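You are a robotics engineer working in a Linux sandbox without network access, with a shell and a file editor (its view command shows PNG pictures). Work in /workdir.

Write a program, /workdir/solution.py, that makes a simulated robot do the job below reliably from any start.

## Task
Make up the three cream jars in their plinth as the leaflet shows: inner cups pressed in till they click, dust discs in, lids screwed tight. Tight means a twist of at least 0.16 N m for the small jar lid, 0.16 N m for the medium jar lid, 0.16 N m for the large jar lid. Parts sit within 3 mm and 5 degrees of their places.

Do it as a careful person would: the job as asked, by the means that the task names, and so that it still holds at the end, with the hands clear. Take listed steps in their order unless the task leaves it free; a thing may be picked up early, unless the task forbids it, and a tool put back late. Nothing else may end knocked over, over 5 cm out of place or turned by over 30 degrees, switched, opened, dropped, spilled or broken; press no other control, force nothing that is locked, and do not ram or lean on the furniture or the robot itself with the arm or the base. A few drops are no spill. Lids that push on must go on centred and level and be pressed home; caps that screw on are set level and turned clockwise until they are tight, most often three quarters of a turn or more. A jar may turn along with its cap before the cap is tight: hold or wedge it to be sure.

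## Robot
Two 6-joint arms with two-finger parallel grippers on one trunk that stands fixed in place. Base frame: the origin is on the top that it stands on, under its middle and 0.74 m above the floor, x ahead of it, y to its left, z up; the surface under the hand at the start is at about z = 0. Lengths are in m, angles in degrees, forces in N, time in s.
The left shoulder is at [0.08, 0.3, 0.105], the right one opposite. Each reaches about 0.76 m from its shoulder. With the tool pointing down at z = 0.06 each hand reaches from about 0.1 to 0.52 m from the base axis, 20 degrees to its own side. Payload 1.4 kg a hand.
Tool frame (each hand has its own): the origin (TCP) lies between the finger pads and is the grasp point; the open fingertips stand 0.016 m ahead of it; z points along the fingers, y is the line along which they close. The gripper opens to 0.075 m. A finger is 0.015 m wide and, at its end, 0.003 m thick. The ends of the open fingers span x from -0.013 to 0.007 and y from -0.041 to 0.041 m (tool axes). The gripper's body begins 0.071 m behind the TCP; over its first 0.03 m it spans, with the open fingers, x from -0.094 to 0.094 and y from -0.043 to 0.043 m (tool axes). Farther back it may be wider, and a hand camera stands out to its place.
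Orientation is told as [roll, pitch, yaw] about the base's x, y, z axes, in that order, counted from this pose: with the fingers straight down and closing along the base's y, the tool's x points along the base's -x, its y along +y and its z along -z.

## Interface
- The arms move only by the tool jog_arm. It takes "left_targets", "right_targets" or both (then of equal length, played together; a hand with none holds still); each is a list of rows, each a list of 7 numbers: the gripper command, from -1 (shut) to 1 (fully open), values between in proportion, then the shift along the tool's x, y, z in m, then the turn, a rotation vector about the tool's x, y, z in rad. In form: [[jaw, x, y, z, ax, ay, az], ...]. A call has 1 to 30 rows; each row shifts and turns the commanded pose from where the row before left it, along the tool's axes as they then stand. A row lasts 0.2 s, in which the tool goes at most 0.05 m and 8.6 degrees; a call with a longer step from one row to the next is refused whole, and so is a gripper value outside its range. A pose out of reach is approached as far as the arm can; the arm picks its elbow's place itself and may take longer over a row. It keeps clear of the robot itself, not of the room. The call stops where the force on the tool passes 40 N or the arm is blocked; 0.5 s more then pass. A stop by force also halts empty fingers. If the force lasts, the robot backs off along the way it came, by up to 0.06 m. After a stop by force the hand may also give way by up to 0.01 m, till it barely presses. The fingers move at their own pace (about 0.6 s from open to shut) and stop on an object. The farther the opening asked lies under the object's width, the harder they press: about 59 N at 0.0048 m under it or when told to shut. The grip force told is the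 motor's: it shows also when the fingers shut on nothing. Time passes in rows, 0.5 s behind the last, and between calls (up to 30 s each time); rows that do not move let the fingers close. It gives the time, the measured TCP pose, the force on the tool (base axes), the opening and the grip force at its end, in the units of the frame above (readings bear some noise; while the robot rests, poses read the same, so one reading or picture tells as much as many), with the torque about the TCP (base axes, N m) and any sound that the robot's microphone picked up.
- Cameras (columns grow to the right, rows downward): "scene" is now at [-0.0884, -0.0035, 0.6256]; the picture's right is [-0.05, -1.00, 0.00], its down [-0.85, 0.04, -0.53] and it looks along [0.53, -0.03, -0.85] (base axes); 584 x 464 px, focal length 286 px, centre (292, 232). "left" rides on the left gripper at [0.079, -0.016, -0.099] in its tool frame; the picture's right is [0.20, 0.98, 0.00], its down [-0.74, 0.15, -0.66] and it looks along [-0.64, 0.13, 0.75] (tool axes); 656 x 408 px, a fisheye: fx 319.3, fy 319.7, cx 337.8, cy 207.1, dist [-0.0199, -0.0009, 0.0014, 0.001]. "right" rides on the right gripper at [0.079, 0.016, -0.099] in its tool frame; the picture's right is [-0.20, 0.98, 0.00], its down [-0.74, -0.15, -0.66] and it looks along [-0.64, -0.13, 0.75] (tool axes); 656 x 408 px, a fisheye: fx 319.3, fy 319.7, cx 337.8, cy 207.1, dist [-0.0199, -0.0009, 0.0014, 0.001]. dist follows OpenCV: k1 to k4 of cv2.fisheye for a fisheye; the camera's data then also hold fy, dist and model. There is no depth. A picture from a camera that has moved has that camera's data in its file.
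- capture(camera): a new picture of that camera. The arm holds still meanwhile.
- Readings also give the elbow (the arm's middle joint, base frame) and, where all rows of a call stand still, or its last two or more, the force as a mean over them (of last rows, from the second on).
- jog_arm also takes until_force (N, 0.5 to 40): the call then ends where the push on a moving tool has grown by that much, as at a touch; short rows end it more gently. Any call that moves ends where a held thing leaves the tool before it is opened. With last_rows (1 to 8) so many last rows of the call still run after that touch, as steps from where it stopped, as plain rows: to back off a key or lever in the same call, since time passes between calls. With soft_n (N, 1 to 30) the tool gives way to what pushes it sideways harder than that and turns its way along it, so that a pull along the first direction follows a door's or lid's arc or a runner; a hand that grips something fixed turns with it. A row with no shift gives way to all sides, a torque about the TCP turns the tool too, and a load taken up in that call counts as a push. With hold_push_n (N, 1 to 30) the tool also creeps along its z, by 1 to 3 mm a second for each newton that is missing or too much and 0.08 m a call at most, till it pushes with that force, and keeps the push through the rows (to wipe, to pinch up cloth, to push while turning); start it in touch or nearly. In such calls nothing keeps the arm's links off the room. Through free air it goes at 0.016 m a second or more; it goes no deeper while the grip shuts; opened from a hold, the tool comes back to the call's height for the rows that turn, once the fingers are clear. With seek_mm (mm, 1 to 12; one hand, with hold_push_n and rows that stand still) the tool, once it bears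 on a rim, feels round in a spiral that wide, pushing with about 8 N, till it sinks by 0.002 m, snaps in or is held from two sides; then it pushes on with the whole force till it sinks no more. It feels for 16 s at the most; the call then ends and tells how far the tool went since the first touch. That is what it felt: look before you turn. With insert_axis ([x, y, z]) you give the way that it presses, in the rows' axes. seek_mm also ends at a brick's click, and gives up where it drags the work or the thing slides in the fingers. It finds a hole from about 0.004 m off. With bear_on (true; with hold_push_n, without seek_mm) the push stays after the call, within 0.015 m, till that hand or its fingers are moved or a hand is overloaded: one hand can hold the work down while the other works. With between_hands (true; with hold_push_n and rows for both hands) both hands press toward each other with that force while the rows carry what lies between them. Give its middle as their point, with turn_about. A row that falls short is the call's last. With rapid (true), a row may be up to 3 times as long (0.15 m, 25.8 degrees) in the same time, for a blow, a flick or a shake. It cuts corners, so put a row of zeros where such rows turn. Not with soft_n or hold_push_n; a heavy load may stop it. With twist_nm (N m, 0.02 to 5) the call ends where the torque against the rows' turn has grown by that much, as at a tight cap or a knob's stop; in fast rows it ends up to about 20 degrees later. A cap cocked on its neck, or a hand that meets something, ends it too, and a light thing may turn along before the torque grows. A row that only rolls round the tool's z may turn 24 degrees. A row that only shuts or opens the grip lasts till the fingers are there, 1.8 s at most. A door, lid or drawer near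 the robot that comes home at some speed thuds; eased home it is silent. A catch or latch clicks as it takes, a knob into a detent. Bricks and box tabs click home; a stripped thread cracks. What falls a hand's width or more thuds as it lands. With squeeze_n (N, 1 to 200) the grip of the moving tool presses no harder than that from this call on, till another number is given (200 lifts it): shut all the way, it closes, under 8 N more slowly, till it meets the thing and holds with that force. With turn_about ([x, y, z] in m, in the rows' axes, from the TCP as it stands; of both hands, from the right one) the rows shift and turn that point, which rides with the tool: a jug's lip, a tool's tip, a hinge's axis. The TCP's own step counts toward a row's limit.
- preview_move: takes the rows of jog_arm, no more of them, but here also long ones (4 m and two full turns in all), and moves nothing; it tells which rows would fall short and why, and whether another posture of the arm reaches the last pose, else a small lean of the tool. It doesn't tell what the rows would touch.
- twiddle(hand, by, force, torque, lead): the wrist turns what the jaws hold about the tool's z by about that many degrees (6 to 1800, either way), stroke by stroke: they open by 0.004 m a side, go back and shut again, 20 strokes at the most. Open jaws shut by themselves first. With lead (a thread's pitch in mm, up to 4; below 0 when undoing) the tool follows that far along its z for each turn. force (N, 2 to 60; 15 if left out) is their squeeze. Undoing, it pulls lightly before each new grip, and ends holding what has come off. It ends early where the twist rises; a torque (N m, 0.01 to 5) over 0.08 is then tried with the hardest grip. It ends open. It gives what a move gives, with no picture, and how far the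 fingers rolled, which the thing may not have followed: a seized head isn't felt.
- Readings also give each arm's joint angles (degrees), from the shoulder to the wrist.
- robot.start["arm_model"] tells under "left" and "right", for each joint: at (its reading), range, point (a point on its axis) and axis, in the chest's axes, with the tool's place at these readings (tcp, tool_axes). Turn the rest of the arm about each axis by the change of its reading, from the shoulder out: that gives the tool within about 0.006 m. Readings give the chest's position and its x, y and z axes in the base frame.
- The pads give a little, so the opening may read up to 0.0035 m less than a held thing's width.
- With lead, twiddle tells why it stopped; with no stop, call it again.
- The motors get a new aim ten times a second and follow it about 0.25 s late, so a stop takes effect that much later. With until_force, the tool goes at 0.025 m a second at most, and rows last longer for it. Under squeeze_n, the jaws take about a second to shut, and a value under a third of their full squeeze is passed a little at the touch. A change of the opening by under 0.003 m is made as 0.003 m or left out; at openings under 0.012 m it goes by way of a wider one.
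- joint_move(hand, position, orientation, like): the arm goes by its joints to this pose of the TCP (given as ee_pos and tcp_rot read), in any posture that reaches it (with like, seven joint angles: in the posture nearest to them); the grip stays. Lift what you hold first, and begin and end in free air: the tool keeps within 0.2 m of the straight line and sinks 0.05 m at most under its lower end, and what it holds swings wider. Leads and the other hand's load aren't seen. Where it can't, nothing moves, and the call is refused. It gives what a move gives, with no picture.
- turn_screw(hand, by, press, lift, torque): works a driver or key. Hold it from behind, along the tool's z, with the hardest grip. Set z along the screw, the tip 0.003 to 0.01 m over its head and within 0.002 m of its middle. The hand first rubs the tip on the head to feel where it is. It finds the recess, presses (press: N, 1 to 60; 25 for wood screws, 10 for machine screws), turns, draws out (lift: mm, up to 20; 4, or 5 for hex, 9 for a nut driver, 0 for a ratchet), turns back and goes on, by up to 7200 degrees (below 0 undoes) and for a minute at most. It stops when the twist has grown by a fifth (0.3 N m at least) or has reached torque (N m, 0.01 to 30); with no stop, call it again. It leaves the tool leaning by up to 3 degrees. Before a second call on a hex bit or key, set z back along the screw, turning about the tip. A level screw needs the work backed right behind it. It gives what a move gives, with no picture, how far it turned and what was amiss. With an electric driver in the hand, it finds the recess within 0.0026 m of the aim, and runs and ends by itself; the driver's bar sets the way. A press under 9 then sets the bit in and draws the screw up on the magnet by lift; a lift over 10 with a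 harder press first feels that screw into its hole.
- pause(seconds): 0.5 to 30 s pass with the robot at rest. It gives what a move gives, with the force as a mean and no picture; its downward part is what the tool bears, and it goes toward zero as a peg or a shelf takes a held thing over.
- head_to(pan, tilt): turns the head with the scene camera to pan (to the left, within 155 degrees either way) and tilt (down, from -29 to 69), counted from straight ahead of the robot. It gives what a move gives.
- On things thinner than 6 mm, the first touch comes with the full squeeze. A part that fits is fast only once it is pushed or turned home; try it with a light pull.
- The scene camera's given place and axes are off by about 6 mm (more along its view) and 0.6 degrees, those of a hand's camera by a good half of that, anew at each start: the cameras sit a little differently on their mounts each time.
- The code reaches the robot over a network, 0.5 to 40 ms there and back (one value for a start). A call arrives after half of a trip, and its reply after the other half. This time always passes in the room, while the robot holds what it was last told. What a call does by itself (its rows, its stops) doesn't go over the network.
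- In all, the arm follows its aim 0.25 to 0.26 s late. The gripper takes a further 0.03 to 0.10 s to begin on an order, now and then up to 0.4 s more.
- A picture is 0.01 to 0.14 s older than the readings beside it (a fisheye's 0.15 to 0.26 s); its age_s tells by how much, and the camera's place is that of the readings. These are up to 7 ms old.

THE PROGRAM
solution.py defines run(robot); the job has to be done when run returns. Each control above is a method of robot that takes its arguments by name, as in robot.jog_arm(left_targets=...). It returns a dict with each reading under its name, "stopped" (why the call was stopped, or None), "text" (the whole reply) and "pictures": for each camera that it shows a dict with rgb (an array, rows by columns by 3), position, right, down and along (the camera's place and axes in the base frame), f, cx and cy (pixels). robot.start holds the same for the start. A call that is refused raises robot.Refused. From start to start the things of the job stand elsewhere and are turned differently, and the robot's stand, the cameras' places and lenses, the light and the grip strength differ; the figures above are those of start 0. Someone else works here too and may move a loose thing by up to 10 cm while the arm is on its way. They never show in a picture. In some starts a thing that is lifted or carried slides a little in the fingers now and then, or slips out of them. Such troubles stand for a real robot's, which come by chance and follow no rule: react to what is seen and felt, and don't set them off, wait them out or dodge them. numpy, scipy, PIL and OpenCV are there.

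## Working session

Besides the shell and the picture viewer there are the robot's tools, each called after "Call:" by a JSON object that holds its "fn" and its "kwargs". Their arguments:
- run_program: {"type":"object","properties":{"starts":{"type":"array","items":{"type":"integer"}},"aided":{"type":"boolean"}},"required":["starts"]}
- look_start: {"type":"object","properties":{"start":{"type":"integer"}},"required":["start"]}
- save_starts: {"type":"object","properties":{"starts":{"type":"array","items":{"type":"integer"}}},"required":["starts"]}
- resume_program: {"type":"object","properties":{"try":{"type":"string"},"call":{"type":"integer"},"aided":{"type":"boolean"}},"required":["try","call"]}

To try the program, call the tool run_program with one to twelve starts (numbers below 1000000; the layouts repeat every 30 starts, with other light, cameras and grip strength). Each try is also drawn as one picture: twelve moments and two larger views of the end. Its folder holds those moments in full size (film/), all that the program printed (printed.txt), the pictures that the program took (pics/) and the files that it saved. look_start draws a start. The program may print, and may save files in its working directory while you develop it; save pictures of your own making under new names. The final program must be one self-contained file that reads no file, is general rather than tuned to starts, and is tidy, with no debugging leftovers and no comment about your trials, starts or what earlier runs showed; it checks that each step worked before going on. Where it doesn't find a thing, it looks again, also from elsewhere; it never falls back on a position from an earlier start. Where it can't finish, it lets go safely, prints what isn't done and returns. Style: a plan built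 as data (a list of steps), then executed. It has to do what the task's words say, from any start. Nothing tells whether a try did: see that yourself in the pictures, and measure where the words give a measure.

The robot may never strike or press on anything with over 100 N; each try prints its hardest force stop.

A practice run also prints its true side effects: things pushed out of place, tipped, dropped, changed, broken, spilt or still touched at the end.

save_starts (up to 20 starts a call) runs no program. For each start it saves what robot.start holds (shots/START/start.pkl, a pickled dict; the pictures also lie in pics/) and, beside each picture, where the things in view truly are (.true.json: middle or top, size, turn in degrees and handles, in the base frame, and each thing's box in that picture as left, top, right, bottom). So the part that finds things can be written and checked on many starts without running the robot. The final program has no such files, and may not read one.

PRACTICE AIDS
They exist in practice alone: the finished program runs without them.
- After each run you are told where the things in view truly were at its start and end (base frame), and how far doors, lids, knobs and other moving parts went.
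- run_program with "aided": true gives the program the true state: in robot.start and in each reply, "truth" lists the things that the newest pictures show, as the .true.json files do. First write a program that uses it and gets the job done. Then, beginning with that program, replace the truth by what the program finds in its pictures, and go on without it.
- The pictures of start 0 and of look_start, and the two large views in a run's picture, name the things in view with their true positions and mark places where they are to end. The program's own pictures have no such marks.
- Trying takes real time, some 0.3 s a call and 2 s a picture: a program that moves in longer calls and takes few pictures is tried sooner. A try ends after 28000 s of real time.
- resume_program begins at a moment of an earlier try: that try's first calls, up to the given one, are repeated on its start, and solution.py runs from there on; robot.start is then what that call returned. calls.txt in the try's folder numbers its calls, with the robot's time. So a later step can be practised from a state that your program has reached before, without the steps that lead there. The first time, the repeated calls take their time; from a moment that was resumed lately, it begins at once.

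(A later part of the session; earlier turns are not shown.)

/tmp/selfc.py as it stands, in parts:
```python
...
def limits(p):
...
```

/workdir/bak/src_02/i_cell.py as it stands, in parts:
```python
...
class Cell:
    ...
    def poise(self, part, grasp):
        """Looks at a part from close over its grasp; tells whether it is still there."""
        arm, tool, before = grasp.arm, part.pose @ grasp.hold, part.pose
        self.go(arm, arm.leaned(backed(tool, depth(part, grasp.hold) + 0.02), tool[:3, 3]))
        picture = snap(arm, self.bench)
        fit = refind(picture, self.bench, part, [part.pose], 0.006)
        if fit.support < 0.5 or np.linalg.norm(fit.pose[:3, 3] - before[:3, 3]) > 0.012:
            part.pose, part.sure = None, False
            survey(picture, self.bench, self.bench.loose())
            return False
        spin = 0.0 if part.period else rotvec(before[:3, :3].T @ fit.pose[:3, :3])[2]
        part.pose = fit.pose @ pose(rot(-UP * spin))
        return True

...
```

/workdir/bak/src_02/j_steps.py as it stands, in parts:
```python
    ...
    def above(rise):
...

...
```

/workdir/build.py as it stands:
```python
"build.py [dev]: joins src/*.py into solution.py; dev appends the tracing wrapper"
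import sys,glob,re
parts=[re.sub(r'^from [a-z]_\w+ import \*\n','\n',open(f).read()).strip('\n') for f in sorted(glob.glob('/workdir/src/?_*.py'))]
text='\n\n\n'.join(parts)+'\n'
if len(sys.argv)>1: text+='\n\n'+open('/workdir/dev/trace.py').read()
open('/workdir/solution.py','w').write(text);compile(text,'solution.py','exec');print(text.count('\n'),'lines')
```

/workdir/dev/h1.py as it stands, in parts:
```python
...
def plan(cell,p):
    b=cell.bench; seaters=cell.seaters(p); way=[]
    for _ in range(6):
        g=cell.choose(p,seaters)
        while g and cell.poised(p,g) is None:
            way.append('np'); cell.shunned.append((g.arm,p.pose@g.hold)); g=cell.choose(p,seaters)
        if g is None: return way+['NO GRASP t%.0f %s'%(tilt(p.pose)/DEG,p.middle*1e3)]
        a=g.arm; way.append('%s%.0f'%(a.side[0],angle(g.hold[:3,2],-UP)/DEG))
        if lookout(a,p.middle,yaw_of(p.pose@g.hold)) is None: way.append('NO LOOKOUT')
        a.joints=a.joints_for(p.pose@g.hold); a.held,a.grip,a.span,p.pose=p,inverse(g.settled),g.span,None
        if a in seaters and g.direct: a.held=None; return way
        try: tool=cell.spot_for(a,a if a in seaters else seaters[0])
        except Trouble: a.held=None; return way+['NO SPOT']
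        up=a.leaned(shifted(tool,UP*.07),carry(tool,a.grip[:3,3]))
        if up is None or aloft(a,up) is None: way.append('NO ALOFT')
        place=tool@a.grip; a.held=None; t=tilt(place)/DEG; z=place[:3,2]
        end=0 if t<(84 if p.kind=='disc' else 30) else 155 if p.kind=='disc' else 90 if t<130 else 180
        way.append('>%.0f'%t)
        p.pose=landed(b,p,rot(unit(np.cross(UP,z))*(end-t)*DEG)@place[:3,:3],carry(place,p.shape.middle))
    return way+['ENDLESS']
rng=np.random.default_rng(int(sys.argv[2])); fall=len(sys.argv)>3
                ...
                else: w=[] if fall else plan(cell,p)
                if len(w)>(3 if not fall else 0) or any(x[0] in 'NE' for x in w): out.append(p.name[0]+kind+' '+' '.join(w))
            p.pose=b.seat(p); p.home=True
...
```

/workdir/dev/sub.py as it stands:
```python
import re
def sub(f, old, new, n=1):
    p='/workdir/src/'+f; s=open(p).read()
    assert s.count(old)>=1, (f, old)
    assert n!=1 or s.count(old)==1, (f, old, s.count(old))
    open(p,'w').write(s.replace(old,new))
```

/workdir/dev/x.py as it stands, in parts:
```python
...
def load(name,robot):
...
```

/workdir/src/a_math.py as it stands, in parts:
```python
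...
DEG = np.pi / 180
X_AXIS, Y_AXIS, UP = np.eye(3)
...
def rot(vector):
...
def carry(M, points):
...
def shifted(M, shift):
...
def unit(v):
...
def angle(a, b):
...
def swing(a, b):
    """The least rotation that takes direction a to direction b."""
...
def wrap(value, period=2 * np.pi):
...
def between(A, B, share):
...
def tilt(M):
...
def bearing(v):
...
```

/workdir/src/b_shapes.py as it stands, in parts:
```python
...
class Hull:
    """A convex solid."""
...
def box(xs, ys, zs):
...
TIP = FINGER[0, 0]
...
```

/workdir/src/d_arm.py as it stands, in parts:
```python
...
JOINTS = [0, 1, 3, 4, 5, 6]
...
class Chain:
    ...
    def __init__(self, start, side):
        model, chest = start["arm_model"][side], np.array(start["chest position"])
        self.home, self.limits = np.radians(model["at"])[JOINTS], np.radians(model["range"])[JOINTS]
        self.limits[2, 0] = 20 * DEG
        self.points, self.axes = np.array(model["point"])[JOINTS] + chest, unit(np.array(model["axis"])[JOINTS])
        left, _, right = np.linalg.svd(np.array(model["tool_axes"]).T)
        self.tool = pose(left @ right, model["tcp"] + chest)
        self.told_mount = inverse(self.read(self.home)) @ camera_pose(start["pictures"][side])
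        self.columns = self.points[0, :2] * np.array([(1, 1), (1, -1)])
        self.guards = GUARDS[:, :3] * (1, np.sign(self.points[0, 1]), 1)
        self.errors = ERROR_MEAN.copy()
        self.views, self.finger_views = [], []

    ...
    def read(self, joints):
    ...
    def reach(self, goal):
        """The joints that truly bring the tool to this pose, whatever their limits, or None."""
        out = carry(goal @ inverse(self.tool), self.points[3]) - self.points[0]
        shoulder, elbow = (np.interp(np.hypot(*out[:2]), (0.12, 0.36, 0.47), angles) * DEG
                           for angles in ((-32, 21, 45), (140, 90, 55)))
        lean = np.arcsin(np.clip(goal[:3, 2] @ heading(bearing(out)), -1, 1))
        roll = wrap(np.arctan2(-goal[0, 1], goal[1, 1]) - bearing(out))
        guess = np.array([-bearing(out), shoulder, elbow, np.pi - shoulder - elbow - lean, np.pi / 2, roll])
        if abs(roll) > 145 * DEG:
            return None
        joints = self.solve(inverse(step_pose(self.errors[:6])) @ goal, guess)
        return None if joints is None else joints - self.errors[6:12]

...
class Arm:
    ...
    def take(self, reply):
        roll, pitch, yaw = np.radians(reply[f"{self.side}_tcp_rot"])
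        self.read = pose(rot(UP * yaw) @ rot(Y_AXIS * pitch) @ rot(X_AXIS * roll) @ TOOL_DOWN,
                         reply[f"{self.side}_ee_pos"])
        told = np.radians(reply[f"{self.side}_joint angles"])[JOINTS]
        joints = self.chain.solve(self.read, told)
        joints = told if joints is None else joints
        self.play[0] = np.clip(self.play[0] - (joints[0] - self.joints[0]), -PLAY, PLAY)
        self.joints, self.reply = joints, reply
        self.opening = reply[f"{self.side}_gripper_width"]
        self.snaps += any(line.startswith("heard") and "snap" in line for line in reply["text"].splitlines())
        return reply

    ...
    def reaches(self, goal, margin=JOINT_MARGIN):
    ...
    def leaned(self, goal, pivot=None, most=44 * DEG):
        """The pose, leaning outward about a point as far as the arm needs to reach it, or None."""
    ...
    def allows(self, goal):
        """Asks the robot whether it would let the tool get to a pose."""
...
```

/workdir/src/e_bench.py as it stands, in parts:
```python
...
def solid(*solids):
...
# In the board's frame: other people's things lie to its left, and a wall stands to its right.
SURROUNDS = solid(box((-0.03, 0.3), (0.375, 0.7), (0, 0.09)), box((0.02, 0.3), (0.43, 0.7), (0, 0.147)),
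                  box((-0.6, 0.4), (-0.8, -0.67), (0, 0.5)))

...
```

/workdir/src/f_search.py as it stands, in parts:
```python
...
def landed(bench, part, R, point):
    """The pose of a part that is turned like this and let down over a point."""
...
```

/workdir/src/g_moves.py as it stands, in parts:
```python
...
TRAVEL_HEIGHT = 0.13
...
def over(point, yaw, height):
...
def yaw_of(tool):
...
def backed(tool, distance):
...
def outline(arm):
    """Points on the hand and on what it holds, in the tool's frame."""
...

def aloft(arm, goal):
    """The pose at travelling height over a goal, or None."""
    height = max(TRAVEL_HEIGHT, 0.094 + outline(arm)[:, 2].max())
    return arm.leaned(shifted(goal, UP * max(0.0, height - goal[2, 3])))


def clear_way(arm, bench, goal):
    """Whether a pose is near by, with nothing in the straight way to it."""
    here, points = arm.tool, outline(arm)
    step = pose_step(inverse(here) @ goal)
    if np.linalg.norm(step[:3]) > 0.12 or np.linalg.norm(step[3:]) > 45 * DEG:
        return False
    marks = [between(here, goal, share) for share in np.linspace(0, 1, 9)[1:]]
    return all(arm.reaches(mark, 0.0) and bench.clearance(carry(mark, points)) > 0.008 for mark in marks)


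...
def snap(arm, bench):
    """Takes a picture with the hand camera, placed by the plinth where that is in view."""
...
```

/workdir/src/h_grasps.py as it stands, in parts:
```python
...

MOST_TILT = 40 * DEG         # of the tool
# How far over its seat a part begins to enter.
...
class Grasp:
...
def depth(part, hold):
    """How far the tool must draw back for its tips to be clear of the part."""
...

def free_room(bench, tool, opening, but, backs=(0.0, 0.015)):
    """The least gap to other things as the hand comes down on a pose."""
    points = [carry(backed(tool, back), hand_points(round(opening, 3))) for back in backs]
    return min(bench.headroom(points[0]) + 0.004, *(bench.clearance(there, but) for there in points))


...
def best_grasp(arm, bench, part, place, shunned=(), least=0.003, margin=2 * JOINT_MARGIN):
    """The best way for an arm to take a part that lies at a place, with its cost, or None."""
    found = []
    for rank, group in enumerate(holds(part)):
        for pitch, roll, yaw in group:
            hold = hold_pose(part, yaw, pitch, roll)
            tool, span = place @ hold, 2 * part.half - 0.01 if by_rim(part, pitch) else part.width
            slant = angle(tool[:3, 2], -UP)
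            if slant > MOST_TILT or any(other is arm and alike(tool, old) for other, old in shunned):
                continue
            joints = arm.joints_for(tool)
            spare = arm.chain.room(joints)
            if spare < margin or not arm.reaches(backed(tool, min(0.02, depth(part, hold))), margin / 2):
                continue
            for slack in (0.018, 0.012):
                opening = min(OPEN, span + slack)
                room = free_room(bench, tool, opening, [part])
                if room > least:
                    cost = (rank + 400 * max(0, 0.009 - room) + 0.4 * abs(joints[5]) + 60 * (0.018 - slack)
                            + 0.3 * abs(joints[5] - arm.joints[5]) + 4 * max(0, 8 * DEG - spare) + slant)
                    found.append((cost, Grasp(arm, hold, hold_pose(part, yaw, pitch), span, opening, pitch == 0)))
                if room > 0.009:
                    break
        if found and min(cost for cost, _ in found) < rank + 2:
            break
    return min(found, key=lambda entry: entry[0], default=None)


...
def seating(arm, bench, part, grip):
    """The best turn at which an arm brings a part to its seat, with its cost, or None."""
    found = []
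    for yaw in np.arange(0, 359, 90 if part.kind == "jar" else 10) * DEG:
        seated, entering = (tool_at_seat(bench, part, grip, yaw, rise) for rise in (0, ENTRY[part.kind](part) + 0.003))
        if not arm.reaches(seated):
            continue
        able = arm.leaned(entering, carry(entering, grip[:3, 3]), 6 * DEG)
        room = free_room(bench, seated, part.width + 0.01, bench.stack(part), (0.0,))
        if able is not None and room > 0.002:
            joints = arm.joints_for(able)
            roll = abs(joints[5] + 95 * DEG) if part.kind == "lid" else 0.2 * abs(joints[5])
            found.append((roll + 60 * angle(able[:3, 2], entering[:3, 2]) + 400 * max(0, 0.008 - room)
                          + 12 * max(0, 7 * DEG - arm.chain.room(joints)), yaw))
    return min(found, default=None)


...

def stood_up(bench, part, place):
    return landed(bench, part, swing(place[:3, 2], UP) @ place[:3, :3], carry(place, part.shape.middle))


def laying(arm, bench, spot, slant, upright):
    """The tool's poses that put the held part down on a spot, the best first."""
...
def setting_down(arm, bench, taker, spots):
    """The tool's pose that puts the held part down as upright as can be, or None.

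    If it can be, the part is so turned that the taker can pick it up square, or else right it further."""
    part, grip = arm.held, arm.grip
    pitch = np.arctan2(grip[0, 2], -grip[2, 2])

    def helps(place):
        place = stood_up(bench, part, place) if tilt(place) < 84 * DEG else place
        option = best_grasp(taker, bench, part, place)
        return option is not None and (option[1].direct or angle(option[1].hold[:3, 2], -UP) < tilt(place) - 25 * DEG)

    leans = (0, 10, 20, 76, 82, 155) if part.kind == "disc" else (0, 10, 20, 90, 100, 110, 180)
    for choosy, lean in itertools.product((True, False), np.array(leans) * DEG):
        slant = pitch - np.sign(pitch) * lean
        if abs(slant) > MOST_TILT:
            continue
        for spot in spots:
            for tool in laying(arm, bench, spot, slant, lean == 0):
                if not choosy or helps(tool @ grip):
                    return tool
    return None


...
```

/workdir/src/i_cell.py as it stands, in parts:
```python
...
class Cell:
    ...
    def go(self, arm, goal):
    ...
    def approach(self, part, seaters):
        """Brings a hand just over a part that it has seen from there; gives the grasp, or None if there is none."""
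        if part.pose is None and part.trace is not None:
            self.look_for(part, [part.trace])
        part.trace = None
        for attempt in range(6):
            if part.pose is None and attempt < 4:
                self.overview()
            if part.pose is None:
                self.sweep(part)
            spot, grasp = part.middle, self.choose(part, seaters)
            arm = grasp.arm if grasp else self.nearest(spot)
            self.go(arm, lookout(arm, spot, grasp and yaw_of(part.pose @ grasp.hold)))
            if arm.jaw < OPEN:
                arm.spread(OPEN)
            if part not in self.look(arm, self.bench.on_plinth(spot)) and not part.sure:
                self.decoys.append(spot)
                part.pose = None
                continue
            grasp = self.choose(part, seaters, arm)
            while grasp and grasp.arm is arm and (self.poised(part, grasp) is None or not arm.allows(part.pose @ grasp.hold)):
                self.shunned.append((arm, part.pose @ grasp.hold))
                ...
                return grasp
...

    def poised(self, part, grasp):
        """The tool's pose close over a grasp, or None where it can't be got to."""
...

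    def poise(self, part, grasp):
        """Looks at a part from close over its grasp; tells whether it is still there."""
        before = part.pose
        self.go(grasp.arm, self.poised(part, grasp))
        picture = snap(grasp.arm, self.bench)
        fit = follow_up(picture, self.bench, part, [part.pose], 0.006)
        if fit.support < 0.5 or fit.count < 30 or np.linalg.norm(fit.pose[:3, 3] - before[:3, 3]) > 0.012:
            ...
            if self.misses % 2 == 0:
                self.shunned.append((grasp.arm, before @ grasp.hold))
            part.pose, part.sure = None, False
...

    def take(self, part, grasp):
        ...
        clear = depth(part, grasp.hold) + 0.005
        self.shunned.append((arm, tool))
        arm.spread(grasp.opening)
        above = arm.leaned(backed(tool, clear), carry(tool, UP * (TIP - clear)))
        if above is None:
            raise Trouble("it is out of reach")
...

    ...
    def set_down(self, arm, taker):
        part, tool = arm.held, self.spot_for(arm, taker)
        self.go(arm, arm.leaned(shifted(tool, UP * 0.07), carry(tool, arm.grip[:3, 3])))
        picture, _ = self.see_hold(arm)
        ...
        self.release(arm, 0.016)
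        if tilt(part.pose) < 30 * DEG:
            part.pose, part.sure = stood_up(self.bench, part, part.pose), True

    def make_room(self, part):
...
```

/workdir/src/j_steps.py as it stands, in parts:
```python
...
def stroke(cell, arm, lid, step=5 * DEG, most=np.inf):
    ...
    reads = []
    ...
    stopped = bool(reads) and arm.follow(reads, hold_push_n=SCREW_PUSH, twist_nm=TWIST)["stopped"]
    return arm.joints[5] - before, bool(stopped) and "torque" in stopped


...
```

```bash
cd /workdir && grep -h "stroke\|lined\|STEP .*lid" runs/015_start9/log.txt | tail -42 | cut -c1-130; python3 - <<'EOF'
import pickle,numpy as np
st=pickle.load(open('/workdir/shots/7/start.pkl','rb'))
for s in('left','right'): print(s,np.round(st['arm_model'][s]['axis'],1).tolist(),np.round(st['arm_model'][s]['range']).tolist())
EOF
```

```text
124 177   lined [ 0.6 -0.2 11.9] tilt 0.2 r p[ 350.7 -124.    68.7] q6 25 room 22 F[0.01, -0.1, -1.07] M0.0 w57.7
136 188   lined [-0.5 -0.2 12.8] tilt 0.1 r p[ 349.5 -124.    69.6] q6 24 room 22 F[-0.18, -0.2, -1.06] M-0.01 w57.7
206 265   lined [-0.2  0.2 11.9] tilt 0.1 r p[349.7 -39.5  70.5] q6 35 room 16 F[-0.86, -0.83, -1.86] M-0.04 w49.7
217 275   lined [ 0.1  0.3 13.4] tilt 0.2 r p[349.8 -39.4  72.1] q6 36 room 16 F[1.33, 0.92, 0.14] M0.02 w49.7
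257 323   lined [-0.1  0.6 12.6] tilt 0.5 l p[348.8  37.8  64.5] q6 -41 room 14 F[-1.02, 0.61, -1.0] M-0.04 w41.6
319 388   lined [-0.6  0.2 43.6] tilt 0.0 r p[ 346.7 -124.8  122.2] q6 3 room 9 F[-0.35, -0.15, 0.18] M-0.01 w46.2
427 566   lined [ 0.3  0.5 38.1] tilt 0.4 r p[349.4 -39.3 112.3] q6 68 room 8 F[1.49, 1.1, 0.39] M-0.01 w38.1
512 655   lined [-0.6 -0.3 36.2] tilt 0.3 l p[348.1  36.3 103.5] q6 -50 room 8 F[-1.04, 0.41, -0.99] M0.02 w31.1
579 735   lined [0.3 0.1 8.1] tilt 0.7 r p[ 350.4 -123.9   98.4] q6 -1 room 11 F[0.93, 0.08, 0.45] M0.0 w2.4
642 792   lined [-0.9 -0.2 11.2] tilt 0.4 r p[347.5 -40.   99. ] q6 -3 room 5 F[-1.48, -1.08, -1.27] M-0.06 w2.4
685 836   lined [ 0.3 -0.8  9.5] tilt 0.2 r p[348.9  34.3  89.9] q6 71 room 6 F[-2.29, -2.27, -0.9] M-0.04 w2.4
694 846 STEP put on the small jar lid
764 930   lined [ 0.7 -0.  12.8] tilt 0.8 l p[346.3  35.2  93.4] q6 -99 room 13 F[1.58, -2.12, 0.8] M0.0 w40.6
767 936   stroke -15 False l p[344.5  35.9  83.6] q6 -113 room 5 F[-1.3, 0.7, 6.5] M0.06 w40.6 off [-3.1 -0. ]
776 946 STEP screw the small jar lid tight
790 973   stroke -212 False l p[348.1  36.6  76.2] q6 -100 room 18 F[-0.9, -0.6, 10.3] M0.1 w40.9 off [0.6 0.6]
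802 1001   stroke -212 False l p[347.   36.6  78.3] q6 -101 room 17 F[-2.0, 1.0, 10.2] M0.07 w40.9 off [-0.5  0.6]
814 1024   stroke -67 True l p[346.3  36.9  79.4] q6 44 room 14 F[1.8, -0.7, 3.5] M0.01 w40.9 off [-1.2  1. ]
815 1025   stroke -2 True l p[346.4  37.2  79.8] q6 42 room 14 F[-0.3, 0.2, 0.4] M0.02 w40.9 off [-1.1  1.3]
824 1034 STEP put on the medium jar lid
858 1073   lined [-0.5 -0.  16.4] tilt 0.6 r p[347.3 -39.8  95.8] q6 -37 room 11 F[-0.4, -0.39, -1.05] M0.0 w48.6
861 1083   stroke 149 False r p[349.1 -38.5  81.3] q6 112 room 6 F[1.1, -1.4, 10.8] M0.08 w48.6 off [1.1 1.6]
870 1094 STEP screw the medium jar lid tight
886 1118   stroke 154 False r p[349.  -40.5  83.7] q6 112 room 6 F[1.1, 0.0, 10.2] M0.04 w49.0 off [ 0.9 -0.4]
895 1140   stroke 154 False r p[349.7 -39.4  80.7] q6 111 room 7 F[1.3, -1.7, 11.3] M0.04 w49.0 off [1.6 0.7]
904 1158   stroke 42 True r p[349.5 -39.4  82. ] q6 -0 room 16 F[1.0, 0.4, -0.2] M0.0 w48.6 off [1.4 0.7]
905 1161   stroke 6 True r p[349.1 -39.7  82.8] q6 6 room 18 F[-0.7, -1.3, -0.6] M0.03 w48.6 off [1.  0.5]
915 1172 STEP put on the large jar lid
945 1205   lined [-0.2 -0.2 14.6] tilt 0.3 r p[ 348.8 -123.8   96.1] q6 -45 room 17 F[-0.79, -0.64, -0.4] M-0.01 w57.0
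963 1221   lined [ 0.1 -0.5 12.5] tilt 0.4 r p[ 349.2 -124.4   94.4] q6 -46 room 16 F[0.48, -0.02, -0.59] M0.01 w57.0
974 1231   lined [-0.5 -0.3 13.1] tilt 0.4 r p[ 348.5 -123.9   94.7] q6 -46 room 17 F[-0.3, 0.35, 0.08] M0.01 w57.0
977 1257   stroke 151 False r p[ 350.7 -122.3   84. ] q6 107 room 11 F[-0.9, -2.6, 11.5] M0.07 w57.0 off [1.7 1.7]
987 1267 STEP screw the large jar lid tight
998 1288   stroke 161 False r p[ 348.8 -122.3   87. ] q6 110 room 8 F[1.5, -0.6, 9.8] M0.03 w57.0 off [-0.2  1.7]
1010 1313   stroke 161 False r p[ 350.1 -124.5   86.9] q6 110 room 8 F[1.0, 0.3, 11.0] M0.07 w56.3 off [ 1.1 -0.5]
1021 1332   stroke 20 True r p[ 349.1 -123.1   87.3] q6 -32 room 19 F[0.2, 0.5, 0.3] M-0.01 w56.7 off [0.1 0.9]
1022 1335   stroke 6 True r p[ 348.8 -123.1   87.5] q6 -26 room 20 F[-1.1, 0.2, 0.1] M0.05 w56.7 off [-0.2  0.9]
left [[0.0, 0.0, -1.0], [0.0, 1.0, 0.0], [0.0, 0.0, 0.0], [0.0, 1.0, 0.0], [0.0, 1.0, 0.0], [1.0, -0.0, -0.0], [0.0, 0.0, 1.0]] [[-148.0, 173.0], [-88.0, 118.0], [0.0, 0.0], [2.0, 175.0], [-88.0, 88.0], [2.0, 178.0], [-118.0, 118.0]]
right [[0.0, 0.0, 1.0], [-0.0, 1.0, 0.0], [0.0, 0.0, 0.0], [-0.0, 1.0, 0.0], [-0.0, 1.0, 0.0], [-1.0, -0.0, 0.0], [-0.0, 0.0, -1.0]] [[-148.0, 173.0], [-88.0, 118.0], [0.0, 0.0], [2.0, 175.0], [-88.0, 88.0], [2.0, 178.0], [-118.0, 118.0]]
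```

```bash
cd /workdir && cat > /tmp/e5.py <<'EOF'
exec(open('/workdir/dev/sub.py').read())
sub('d_arm.py','''        self.home, self.limits = np.radians(model["at"])[JOINTS], np.radians(model["range"])[JOINTS]
        self.limits[2, 0] = 20 * DEG
        self.points, self.axes = np.array(model["point"])[JOINTS] + chest, unit(np.array(model["axis"])[JOINTS])
''','''        axes = unit(np.array(model["axis"])[JOINTS])
        # In both arms, the first and the last joint are counted counter-clockwise from above.
        self.signs = np.array([np.sign(axes[0, 2]), 1, 1, 1, 1, np.sign(axes[5, 2])])
        self.points, self.axes = np.array(model["point"])[JOINTS] + chest, axes * self.signs[:, None]
        self.home = np.radians(model["at"])[JOINTS] * self.signs
        self.limits = np.sort(np.radians(model["range"])[JOINTS] * self.signs[:, None])
        self.limits[2, 0] = 20 * DEG
''')
sub('d_arm.py','np.array([-bearing(out), shoulder,','np.array([bearing(out), shoulder,')
sub('d_arm.py','''joint angles"])[JOINTS]
''','''joint angles"])[JOINTS] * self.chain.signs
''')
sub('j_steps.py','return arm.joints[5] - before, bool','return before - arm.joints[5], bool')
sub('h_grasps.py','abs(joints[5] + 95 * DEG)','abs(joints[5] - 95 * DEG)')
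EOF
python3 /tmp/e5.py; python3 - <<'EOF'
import cv2,numpy as np
a=cv2.imread('/workdir/shots/10/pics/000_left.png'); b=cv2.imread('/workdir/shots/7/pics/000_left.png')
c=cv2.resize(cv2.imread('/workdir/shots/10/pics/000_scene.png')[100:304,0:328],None,fx=2,fy=2); d=cv2.resize(cv2.imread('/workdir/shots/6/pics/000_scene.png')[100:304,0:328],None,fx=2,fy=2)
cv2.imwrite('/tmp/m.png',np.vstack([np.hstack([a,b]),np.hstack([c,d])]))
EOF
```

```text
(no output)
```

View /tmp/m.png

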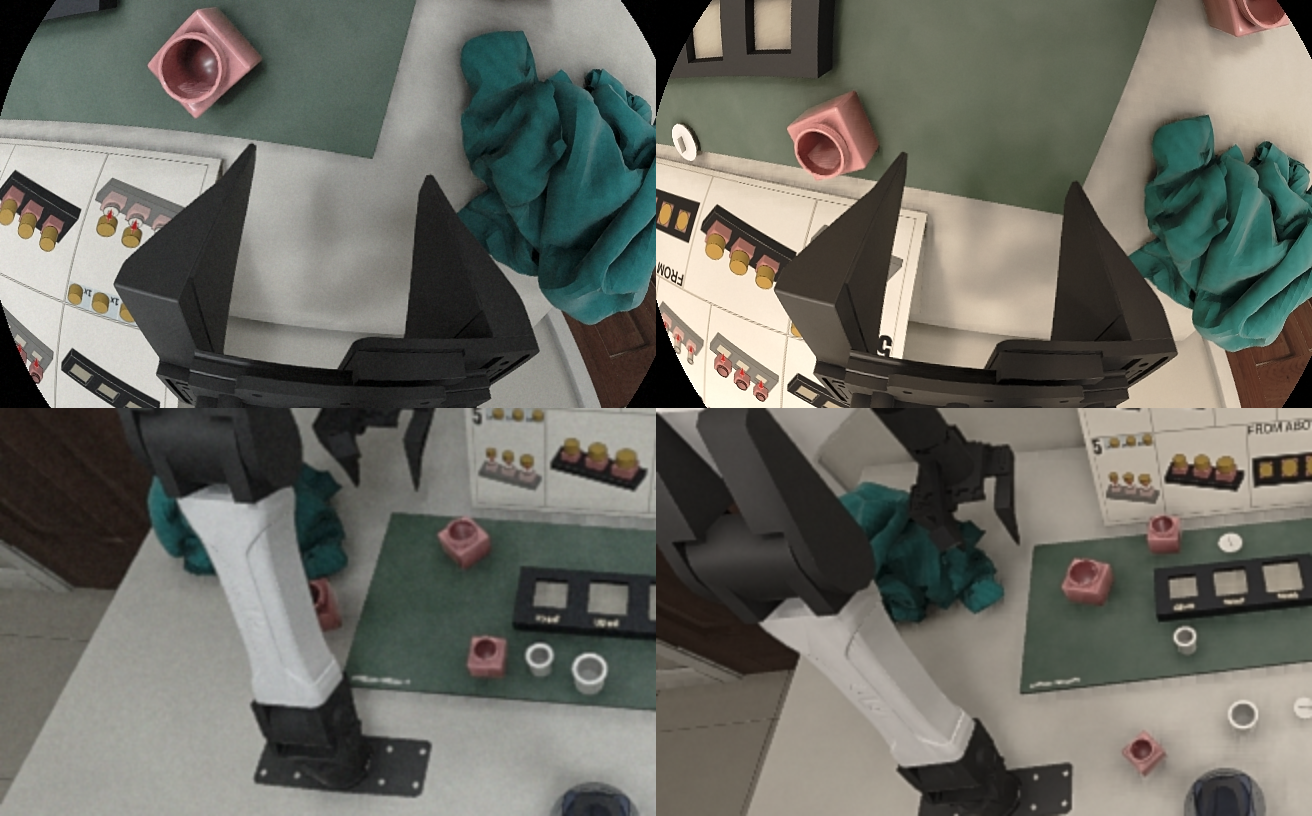

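```bash
cd /workdir && cat > /tmp/e6.py <<'EOF'
exec(open('/workdir/dev/sub.py').read())
sub('e_bench.py','''SURROUNDS = solid(box((-0.03, 0.3), (0.375, 0.7), (0, 0.09)), box((0.02, 0.3), (0.43, 0.7), (0, 0.147)),
''','''SURROUNDS = solid(Hull([(x, y, z) for front, side, z in ((0.012, 0.378, 0), (0.012, 0.378, 0.04), (0.06, 0.45, 0.12))
                        for x in (front, 0.3) for y in (side, 0.7)]),
''')
EOF
python3 /tmp/e6.py; (OMP_NUM_THREADS=1 timeout 280 python3 dev/h1.py 0 0 > /tmp/h0.txt 2>&1 & OMP_NUM_THREADS=1 timeout 280 python3 dev/h1.py 1 0 > /tmp/h1.txt 2>&1; wait); cat /tmp/h0.txt /tmp/h1.txt | cut -d' ' -f1,9- | awk 'NF>2' | cut -c1-250;  (OMP_NUM_THREADS=1 timeout 290 python3 dev/h1.py 0 0 f > /tmp/h0.txt 2>&1 & OMP_NUM_THREADS=1 timeout 290 python3 dev/h1.py 1 1 f > /tmp/h1.txt 2>&1; wait); cat /tmp/h0.txt /tmp/h1.txt | cut -c1-330
```

```text
22 mcup r90 >90 r58 >20 r0
15 slid np r8 >0 l0
19 -1 scup l90 >90 l58 >20 l0
21 6.] -0 
29 1.] -0 
0 52s  mjar [90] r52 >20 r0; slid [90] r58 >20 l0; mlid [180] r142 >180 l142 >180 r142 >180 l142 >180 r142 >180 l142 >180 ENDLESS
2 1s  mjar [90] l52 >20 r0; sjar [90] l52 >20 l0
4 6s  ljar [180] l142 >180 l142 >180 l142 >180 l142 >180 l142 >180 l142 >180 ENDLESS
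6 58s  mjar [90] l58 >20 r0; mcup [90] r52 >20 r0; scup [180] r142 >180 l142 >180 r142 >180 l142 >180 r142 >180 l142 >180 ENDLESS; sdisc [155] r116 >82 r0; mlid [90] r70 >90 r58 >20 r0
8 3s  ljar [180] l142 >180 l142 >180 l142 >180 l142 >180 l142 >180 l142 >180 ENDLESS; lcup [90] r90 >90 l52 >20 r0
10 77s  slid [180] r142 >180 l142 >180 l142 >180 l142 >180 l142 >180 l142 >180 ENDLESS; llid [180] r142 >180 l142 >180 r142 >180 l142 >180 r142 >180 l142 >180 ENDLESS
1 1s  sjar [90] l52 >20 l0; mdisc [155] r116 >82 l0
3 44s  mjar [90] l52 >20 r0; sjar [90] l58 >20 r0; lcup [180] r142 >180 r142 >180 r142 >180 r142 >180 r142 >180 r142 >180 ENDLESS; sdisc [155] r124 >155 r124 >155 r124 >155 r124 >155 r124 >155 r124 >155 ENDLESS; llid [90] r52 >20 r0
5 120s  sjar [180] l142 >180 l142 >180 l142 >180 l142 >180 l142 >180 l142 >180 ENDLESS; mcup [180] l142 >180 np l142 >180 r142 >180 np l142 >180 r142 >180 r142 >180 ENDLESS; ldisc [155] r124 >155 r124 >155 r124 >155 r124 >155 r124 >155 r124 >155 ENDLESS; mlid [180] r142 >180 l142 >180 l142 >180 l142 >180 l142 >180 l142 >180 ENDL
7 42s  mjar [90] r52 >20 l0; sjar [90] l52 >20 l0; ldisc [155] r120 >82 r0; mlid [180] r142 >180 r142 >180 r142 >180 r142 >180 r142 >180 r142 >180 ENDLESS
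9 79s  mjar [180] l142 >180 r142 >180 r142 >180 r142 >180 r142 >180 r142 >180 ENDLESS; scup [90] r52 >20 l0; slid [180] r142 >180 l142 >180 l142 >180 r142 >180 l142 >180 l142 >180 ENDLESS; mlid [90] r52 >20 r0
```

```bash
cd /workdir && cat > /tmp/e7.py <<'EOF'
exec(open('/workdir/dev/sub.py').read())
sub('h_grasps.py','''        place = stood_up(bench, part, place) if tilt(place) < 84 * DEG else place
        option = best_grasp(taker, bench, part, place)
        return option is not None and (option[1].direct or angle(option[1].hold[:3, 2], -UP) < tilt(place) - 25 * DEG)
''','''        place = come_to_rest(bench, part, place)
        option = best_grasp(taker, bench, part, place)
        return option is not None and angle(option[1].hold[:3, 2], -UP) < (DEG if tilt(place) < DEG else 60 * DEG)
''')
sub('h_grasps.py','(0, 10, 20, 76, 82, 155)','(0, 10, 20, 78, 84, 90, 155)')
sub('h_grasps.py','''def stood_up(bench, part, place):
    return landed(bench, part, swing(place[:3, 2], UP) @ place[:3, :3], carry(place, part.shape.middle))
''','''def come_to_rest(bench, part, place):
    """The pose that a part falls to when it is let go of there."""
    lean = tilt(place)
    if lean < (95 if part.kind == "disc" else 30) * DEG:
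        lean = 0.0
    elif lean < 130 * DEG:
        lean = 90 * DEG
    fall = rot(unit(np.cross(UP, place[:3, 2])) * (lean - tilt(place)))
    return landed(bench, part, fall @ place[:3, :3], carry(place, part.shape.middle))
''')
sub('h_grasps.py','''    for choosy, lean in itertools.product((True, False), np.array(leans) * DEG):
        slant = pitch - np.sign(pitch) * lean
        if abs(slant) > MOST_TILT:
            continue
        for spot in spots:
            for tool in laying(arm, bench, spot, slant, lean == 0):
                if not choosy or helps(tool @ grip):
                    return tool
    return None
''','''    fallback = None
    for lean, spot in itertools.product(np.array(leans) * DEG, spots):
        slant = pitch - np.sign(pitch) * lean
        if abs(slant) < MOST_TILT and (fallback is None or lean < 130 * DEG):
            for tool in laying(arm, bench, spot, slant, lean == 0):
                if helps(tool @ grip):
                    return tool
                fallback = tool if fallback is None else fallback
    return fallback
''')
sub('i_cell.py','''        if tilt(part.pose) < 30 * DEG:
            part.pose, part.sure = stood_up(self.bench, part, part.pose), True
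''','''        part.pose, part.sure = come_to_rest(self.bench, part, part.pose), tilt(part.pose) < 30 * DEG
''')
sub('h_grasps.py','MOST_TILT = 40 * DEG ','MOST_TILT = 41 * DEG ')
p='/workdir/dev/h1.py'; s=open(p).read()
a=s.index("        end=0 if"); b=s.index("    return way+['ENDLESS']")
s=s[:a]+"        way.append('>%.0f'%t); p.pose=come_to_rest(b,p,place)\n"+s[b:]
s=s.replace("len(w)>(3 if not fall else 0)","len(w)>(3 if not fall else 6)")
open(p,'w').write(s)
EOF
python3 /tmp/e7.py; (OMP_NUM_THREADS=1 timeout 500 python3 dev/h1.py 0 0 f > /tmp/h0.txt 2>&1 & OMP_NUM_THREADS=1 timeout 500 python3 dev/h1.py 1 1 f > /tmp/h1.txt 2>&1; wait); cat /tmp/h0.txt /tmp/h1.txt | cut -c1-230
```

```text
0 2s  
2 1s  
4 1s  
6 3s  
8 2s  
10 4s  slid [180] r142 >110 np l70 >90 np l70 >90 np l70 >90 np l70 >90 l52 >20 ENDLESS
12 10s  mdisc [155] r155 >155 r155 >155 r155 >155 r155 >155 r155 >155 r155 >155 ENDLESS
14 5s  
16 3s  
18 2s  
20 1s  
22 11s  mdisc [155] r155 >155 r155 >155 r155 >155 r155 >155 r155 >155 r155 >155 ENDLESS
24 5s  
26 4s  
28 4s  
1 1s  
3 3s  
5 4s  
7 2s  
9 4s  
11 4s  
13 5s  ldisc [155] l155 >155 r155 >155 r124 >84 r0
15 1s  
17 6s  
19 2s  
21 5s  scup [180] r142 >110 l70 >90 l52 >20 l0
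23 3s  
25 6s  
27 3s  ljar [180] np l142 >110 r52 >20 r0
29 6s  
```

```bash
cd /workdir && cat > /tmp/e8.py <<'EOF'
exec(open('/workdir/dev/sub.py').read())
sub('h_grasps.py','< (DEG if tilt(place) < DEG else 60 * DEG)','< max(DEG, tilt(place) - 27 * DEG)')
sub('g_moves.py','''    """The pose at travelling height over a goal, or None."""
    height = max(TRAVEL_HEIGHT, 0.094 + outline(arm)[:, 2].max())
    return arm.leaned(shifted(goal, UP * max(0.0, height - goal[2, 3])))
''','''    """The pose at travelling height over a goal, turned no more from it than need be, or None."""
    height = max(TRAVEL_HEIGHT, 0.094 + outline(arm)[:, 2].max(), goal[2, 3])
    high, azimuth = shifted(goal, UP * (height - goal[2, 3])), arm.azimuth(goal[:3, 3])
    easy = over(goal[:3, 3], azimuth + np.clip(wrap(yaw_of(goal) - azimuth), -80 * DEG, 80 * DEG), height)
    for share in (0, 0.25, 0.5, 1):
        found = arm.leaned(between(high, easy, share))
        if found is not None:
            return found
    return None
''')
EOF
python3 /tmp/e8.py; (OMP_NUM_THREADS=1 timeout 500 python3 dev/h1.py 0 0 f > /tmp/h0.txt 2>&1 & OMP_NUM_THREADS=1 timeout 500 python3 dev/h1.py 1 1 f > /tmp/h1.txt 2>&1; wait); cat /tmp/h0.txt /tmp/h1.txt | awk 'NF>2' | cut -c1-230; python3 build.py dev
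```

```text
10 5s  slid [180] r142 >110 np l70 >90 np l70 >90 np l70 >90 np l70 >90 l52 >20 ENDLESS
21 5s  scup [180] r142 >110 l70 >90 l52 >20 l0
27 3s  ljar [180] np l142 >110 r52 >20 r0
2216 lines
```

```bash
cd /workdir && cat > /tmp/e9.py <<'EOF'
exec(open('/workdir/dev/sub.py').read())
s=open('/workdir/src/g_moves.py').read()
a=s.index('def aloft'); b=s.index('def clear_way')
s=s[:a]+'''def nearly(arm, goal, pivot=None):
    """The pose, turned no more than the arm needs to reach it, or None."""
    azimuth = arm.azimuth(goal[:3, 3])
    easy = over(goal[:3, 3], azimuth + np.clip(wrap(yaw_of(goal) - azimuth), -80 * DEG, 80 * DEG), goal[2, 3])
    for share in (0, 0.25, 0.5, 1):
        found = arm.leaned(between(goal, easy, share), pivot)
        if found is not None:
            return found
    return None


def aloft(arm, goal):
    """The pose at travelling height over a goal, or None."""
    height = max(TRAVEL_HEIGHT, 0.094 + outline(arm)[:, 2].max())
    return nearly(arm, shifted(goal, UP * max(0.0, height - goal[2, 3])))


'''+s[b:]
open('/workdir/src/g_moves.py','w').write(s)
sub('h_grasps.py','''            if spare < margin or not arm.reaches(backed(tool, min(0.02, depth(part, hold))), margin / 2):
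                continue
''','''            if (spare < margin or not arm.reaches(backed(tool, min(0.02, depth(part, hold))), margin / 2)
                    or just_clear(arm, part, hold, tool) is None):
                continue
''')
sub('h_grasps.py','''def free_room(''','''def just_clear(arm, part, hold, tool):
    """The tool's pose with its tips just clear of the part that it is to take, or None."""
    clear = depth(part, hold) + 0.005
    return arm.leaned(backed(tool, clear), carry(tool, UP * (TIP - clear)), 16 * DEG)


def free_room(''')
s=open('/workdir/src/i_cell.py').read()
a=s.index('    def poised'); b=s.index('    def poise(')
s=s[:a]+s[b:]
s=s.replace('''(self.poised(part, grasp) is None or not arm.allows(part.pose @ grasp.hold))''','''not arm.allows(part.pose @ grasp.hold)''')
s=s.replace('''        before = part.pose
        self.go(grasp.arm, self.poised(part, grasp))
        picture = snap(grasp.arm, self.bench)
''','''        arm, tool, before = grasp.arm, part.pose @ grasp.hold, part.pose
        self.go(arm, nearly(arm, backed(tool, depth(part, grasp.hold) + 0.02), tool[:3, 3]))
        picture = snap(arm, self.bench)
''').replace("self.shunned.append((grasp.arm, before @ grasp.hold))","self.shunned.append((arm, tool))")
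s=s.replace('''        above = arm.leaned(backed(tool, clear), carry(tool, UP * (TIP - clear)))
''','''        above = just_clear(arm, part, grasp.hold, tool)
''')
s=s.replace("self.go(arm, arm.leaned(shifted(tool, UP * 0.07), carry(tool, arm.grip[:3, 3])))","self.go(arm, nearly(arm, shifted(tool, UP * 0.07), carry(tool, arm.grip[:3, 3])))")
open('/workdir/src/i_cell.py','w').write(s)
p='/workdir/dev/h1.py'; s=open(p).read()
a=s.index("        while g and cell.poised"); b=s.index("        if g is None")
s=s[:a]+s[b:]; s=s.replace("up=a.leaned(shifted","up=nearly(a,shifted")
open(p,'w').write(s)
EOF
python3 /tmp/e9.py; (OMP_NUM_THREADS=1 timeout 280 python3 dev/h1.py 0 0 f > /tmp/h0.txt 2>&1 & OMP_NUM_THREADS=1 timeout 280 python3 dev/h1.py 1 1 f > /tmp/h1.txt 2>&1; wait); cat /tmp/h0.txt /tmp/h1.txt | awk 'NF>2' | cut -c1-230;(OMP_NUM_THREADS=1 timeout 280 python3 dev/h1.py 0 0 > /tmp/h0.txt 2>&1 & OMP_NUM_THREADS=1 timeout 280 python3 dev/h1.py 1 0 > /tmp/h1.txt 2>&1; wait); cat /tmp/h0.txt /tmp/h1.txt | grep -E "jar|cup|disc|lid|rror" | cut -c1-200; python3 build.py dev; mkdir -p bak/src_03; cp src/*.py bak/src_03
```

```text
21 5s  scup [180] r142 >110 l70 >90 l52 >20 l0
22 7s leaf s0.85 b0.39 [2. 5.] -0 mcup r90 >90 l52 >20 r0
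19 6s leaf s0.69 b0.30 [17.  6.] -1 scup l90 >90 l58 >20 l0
2222 lines
```

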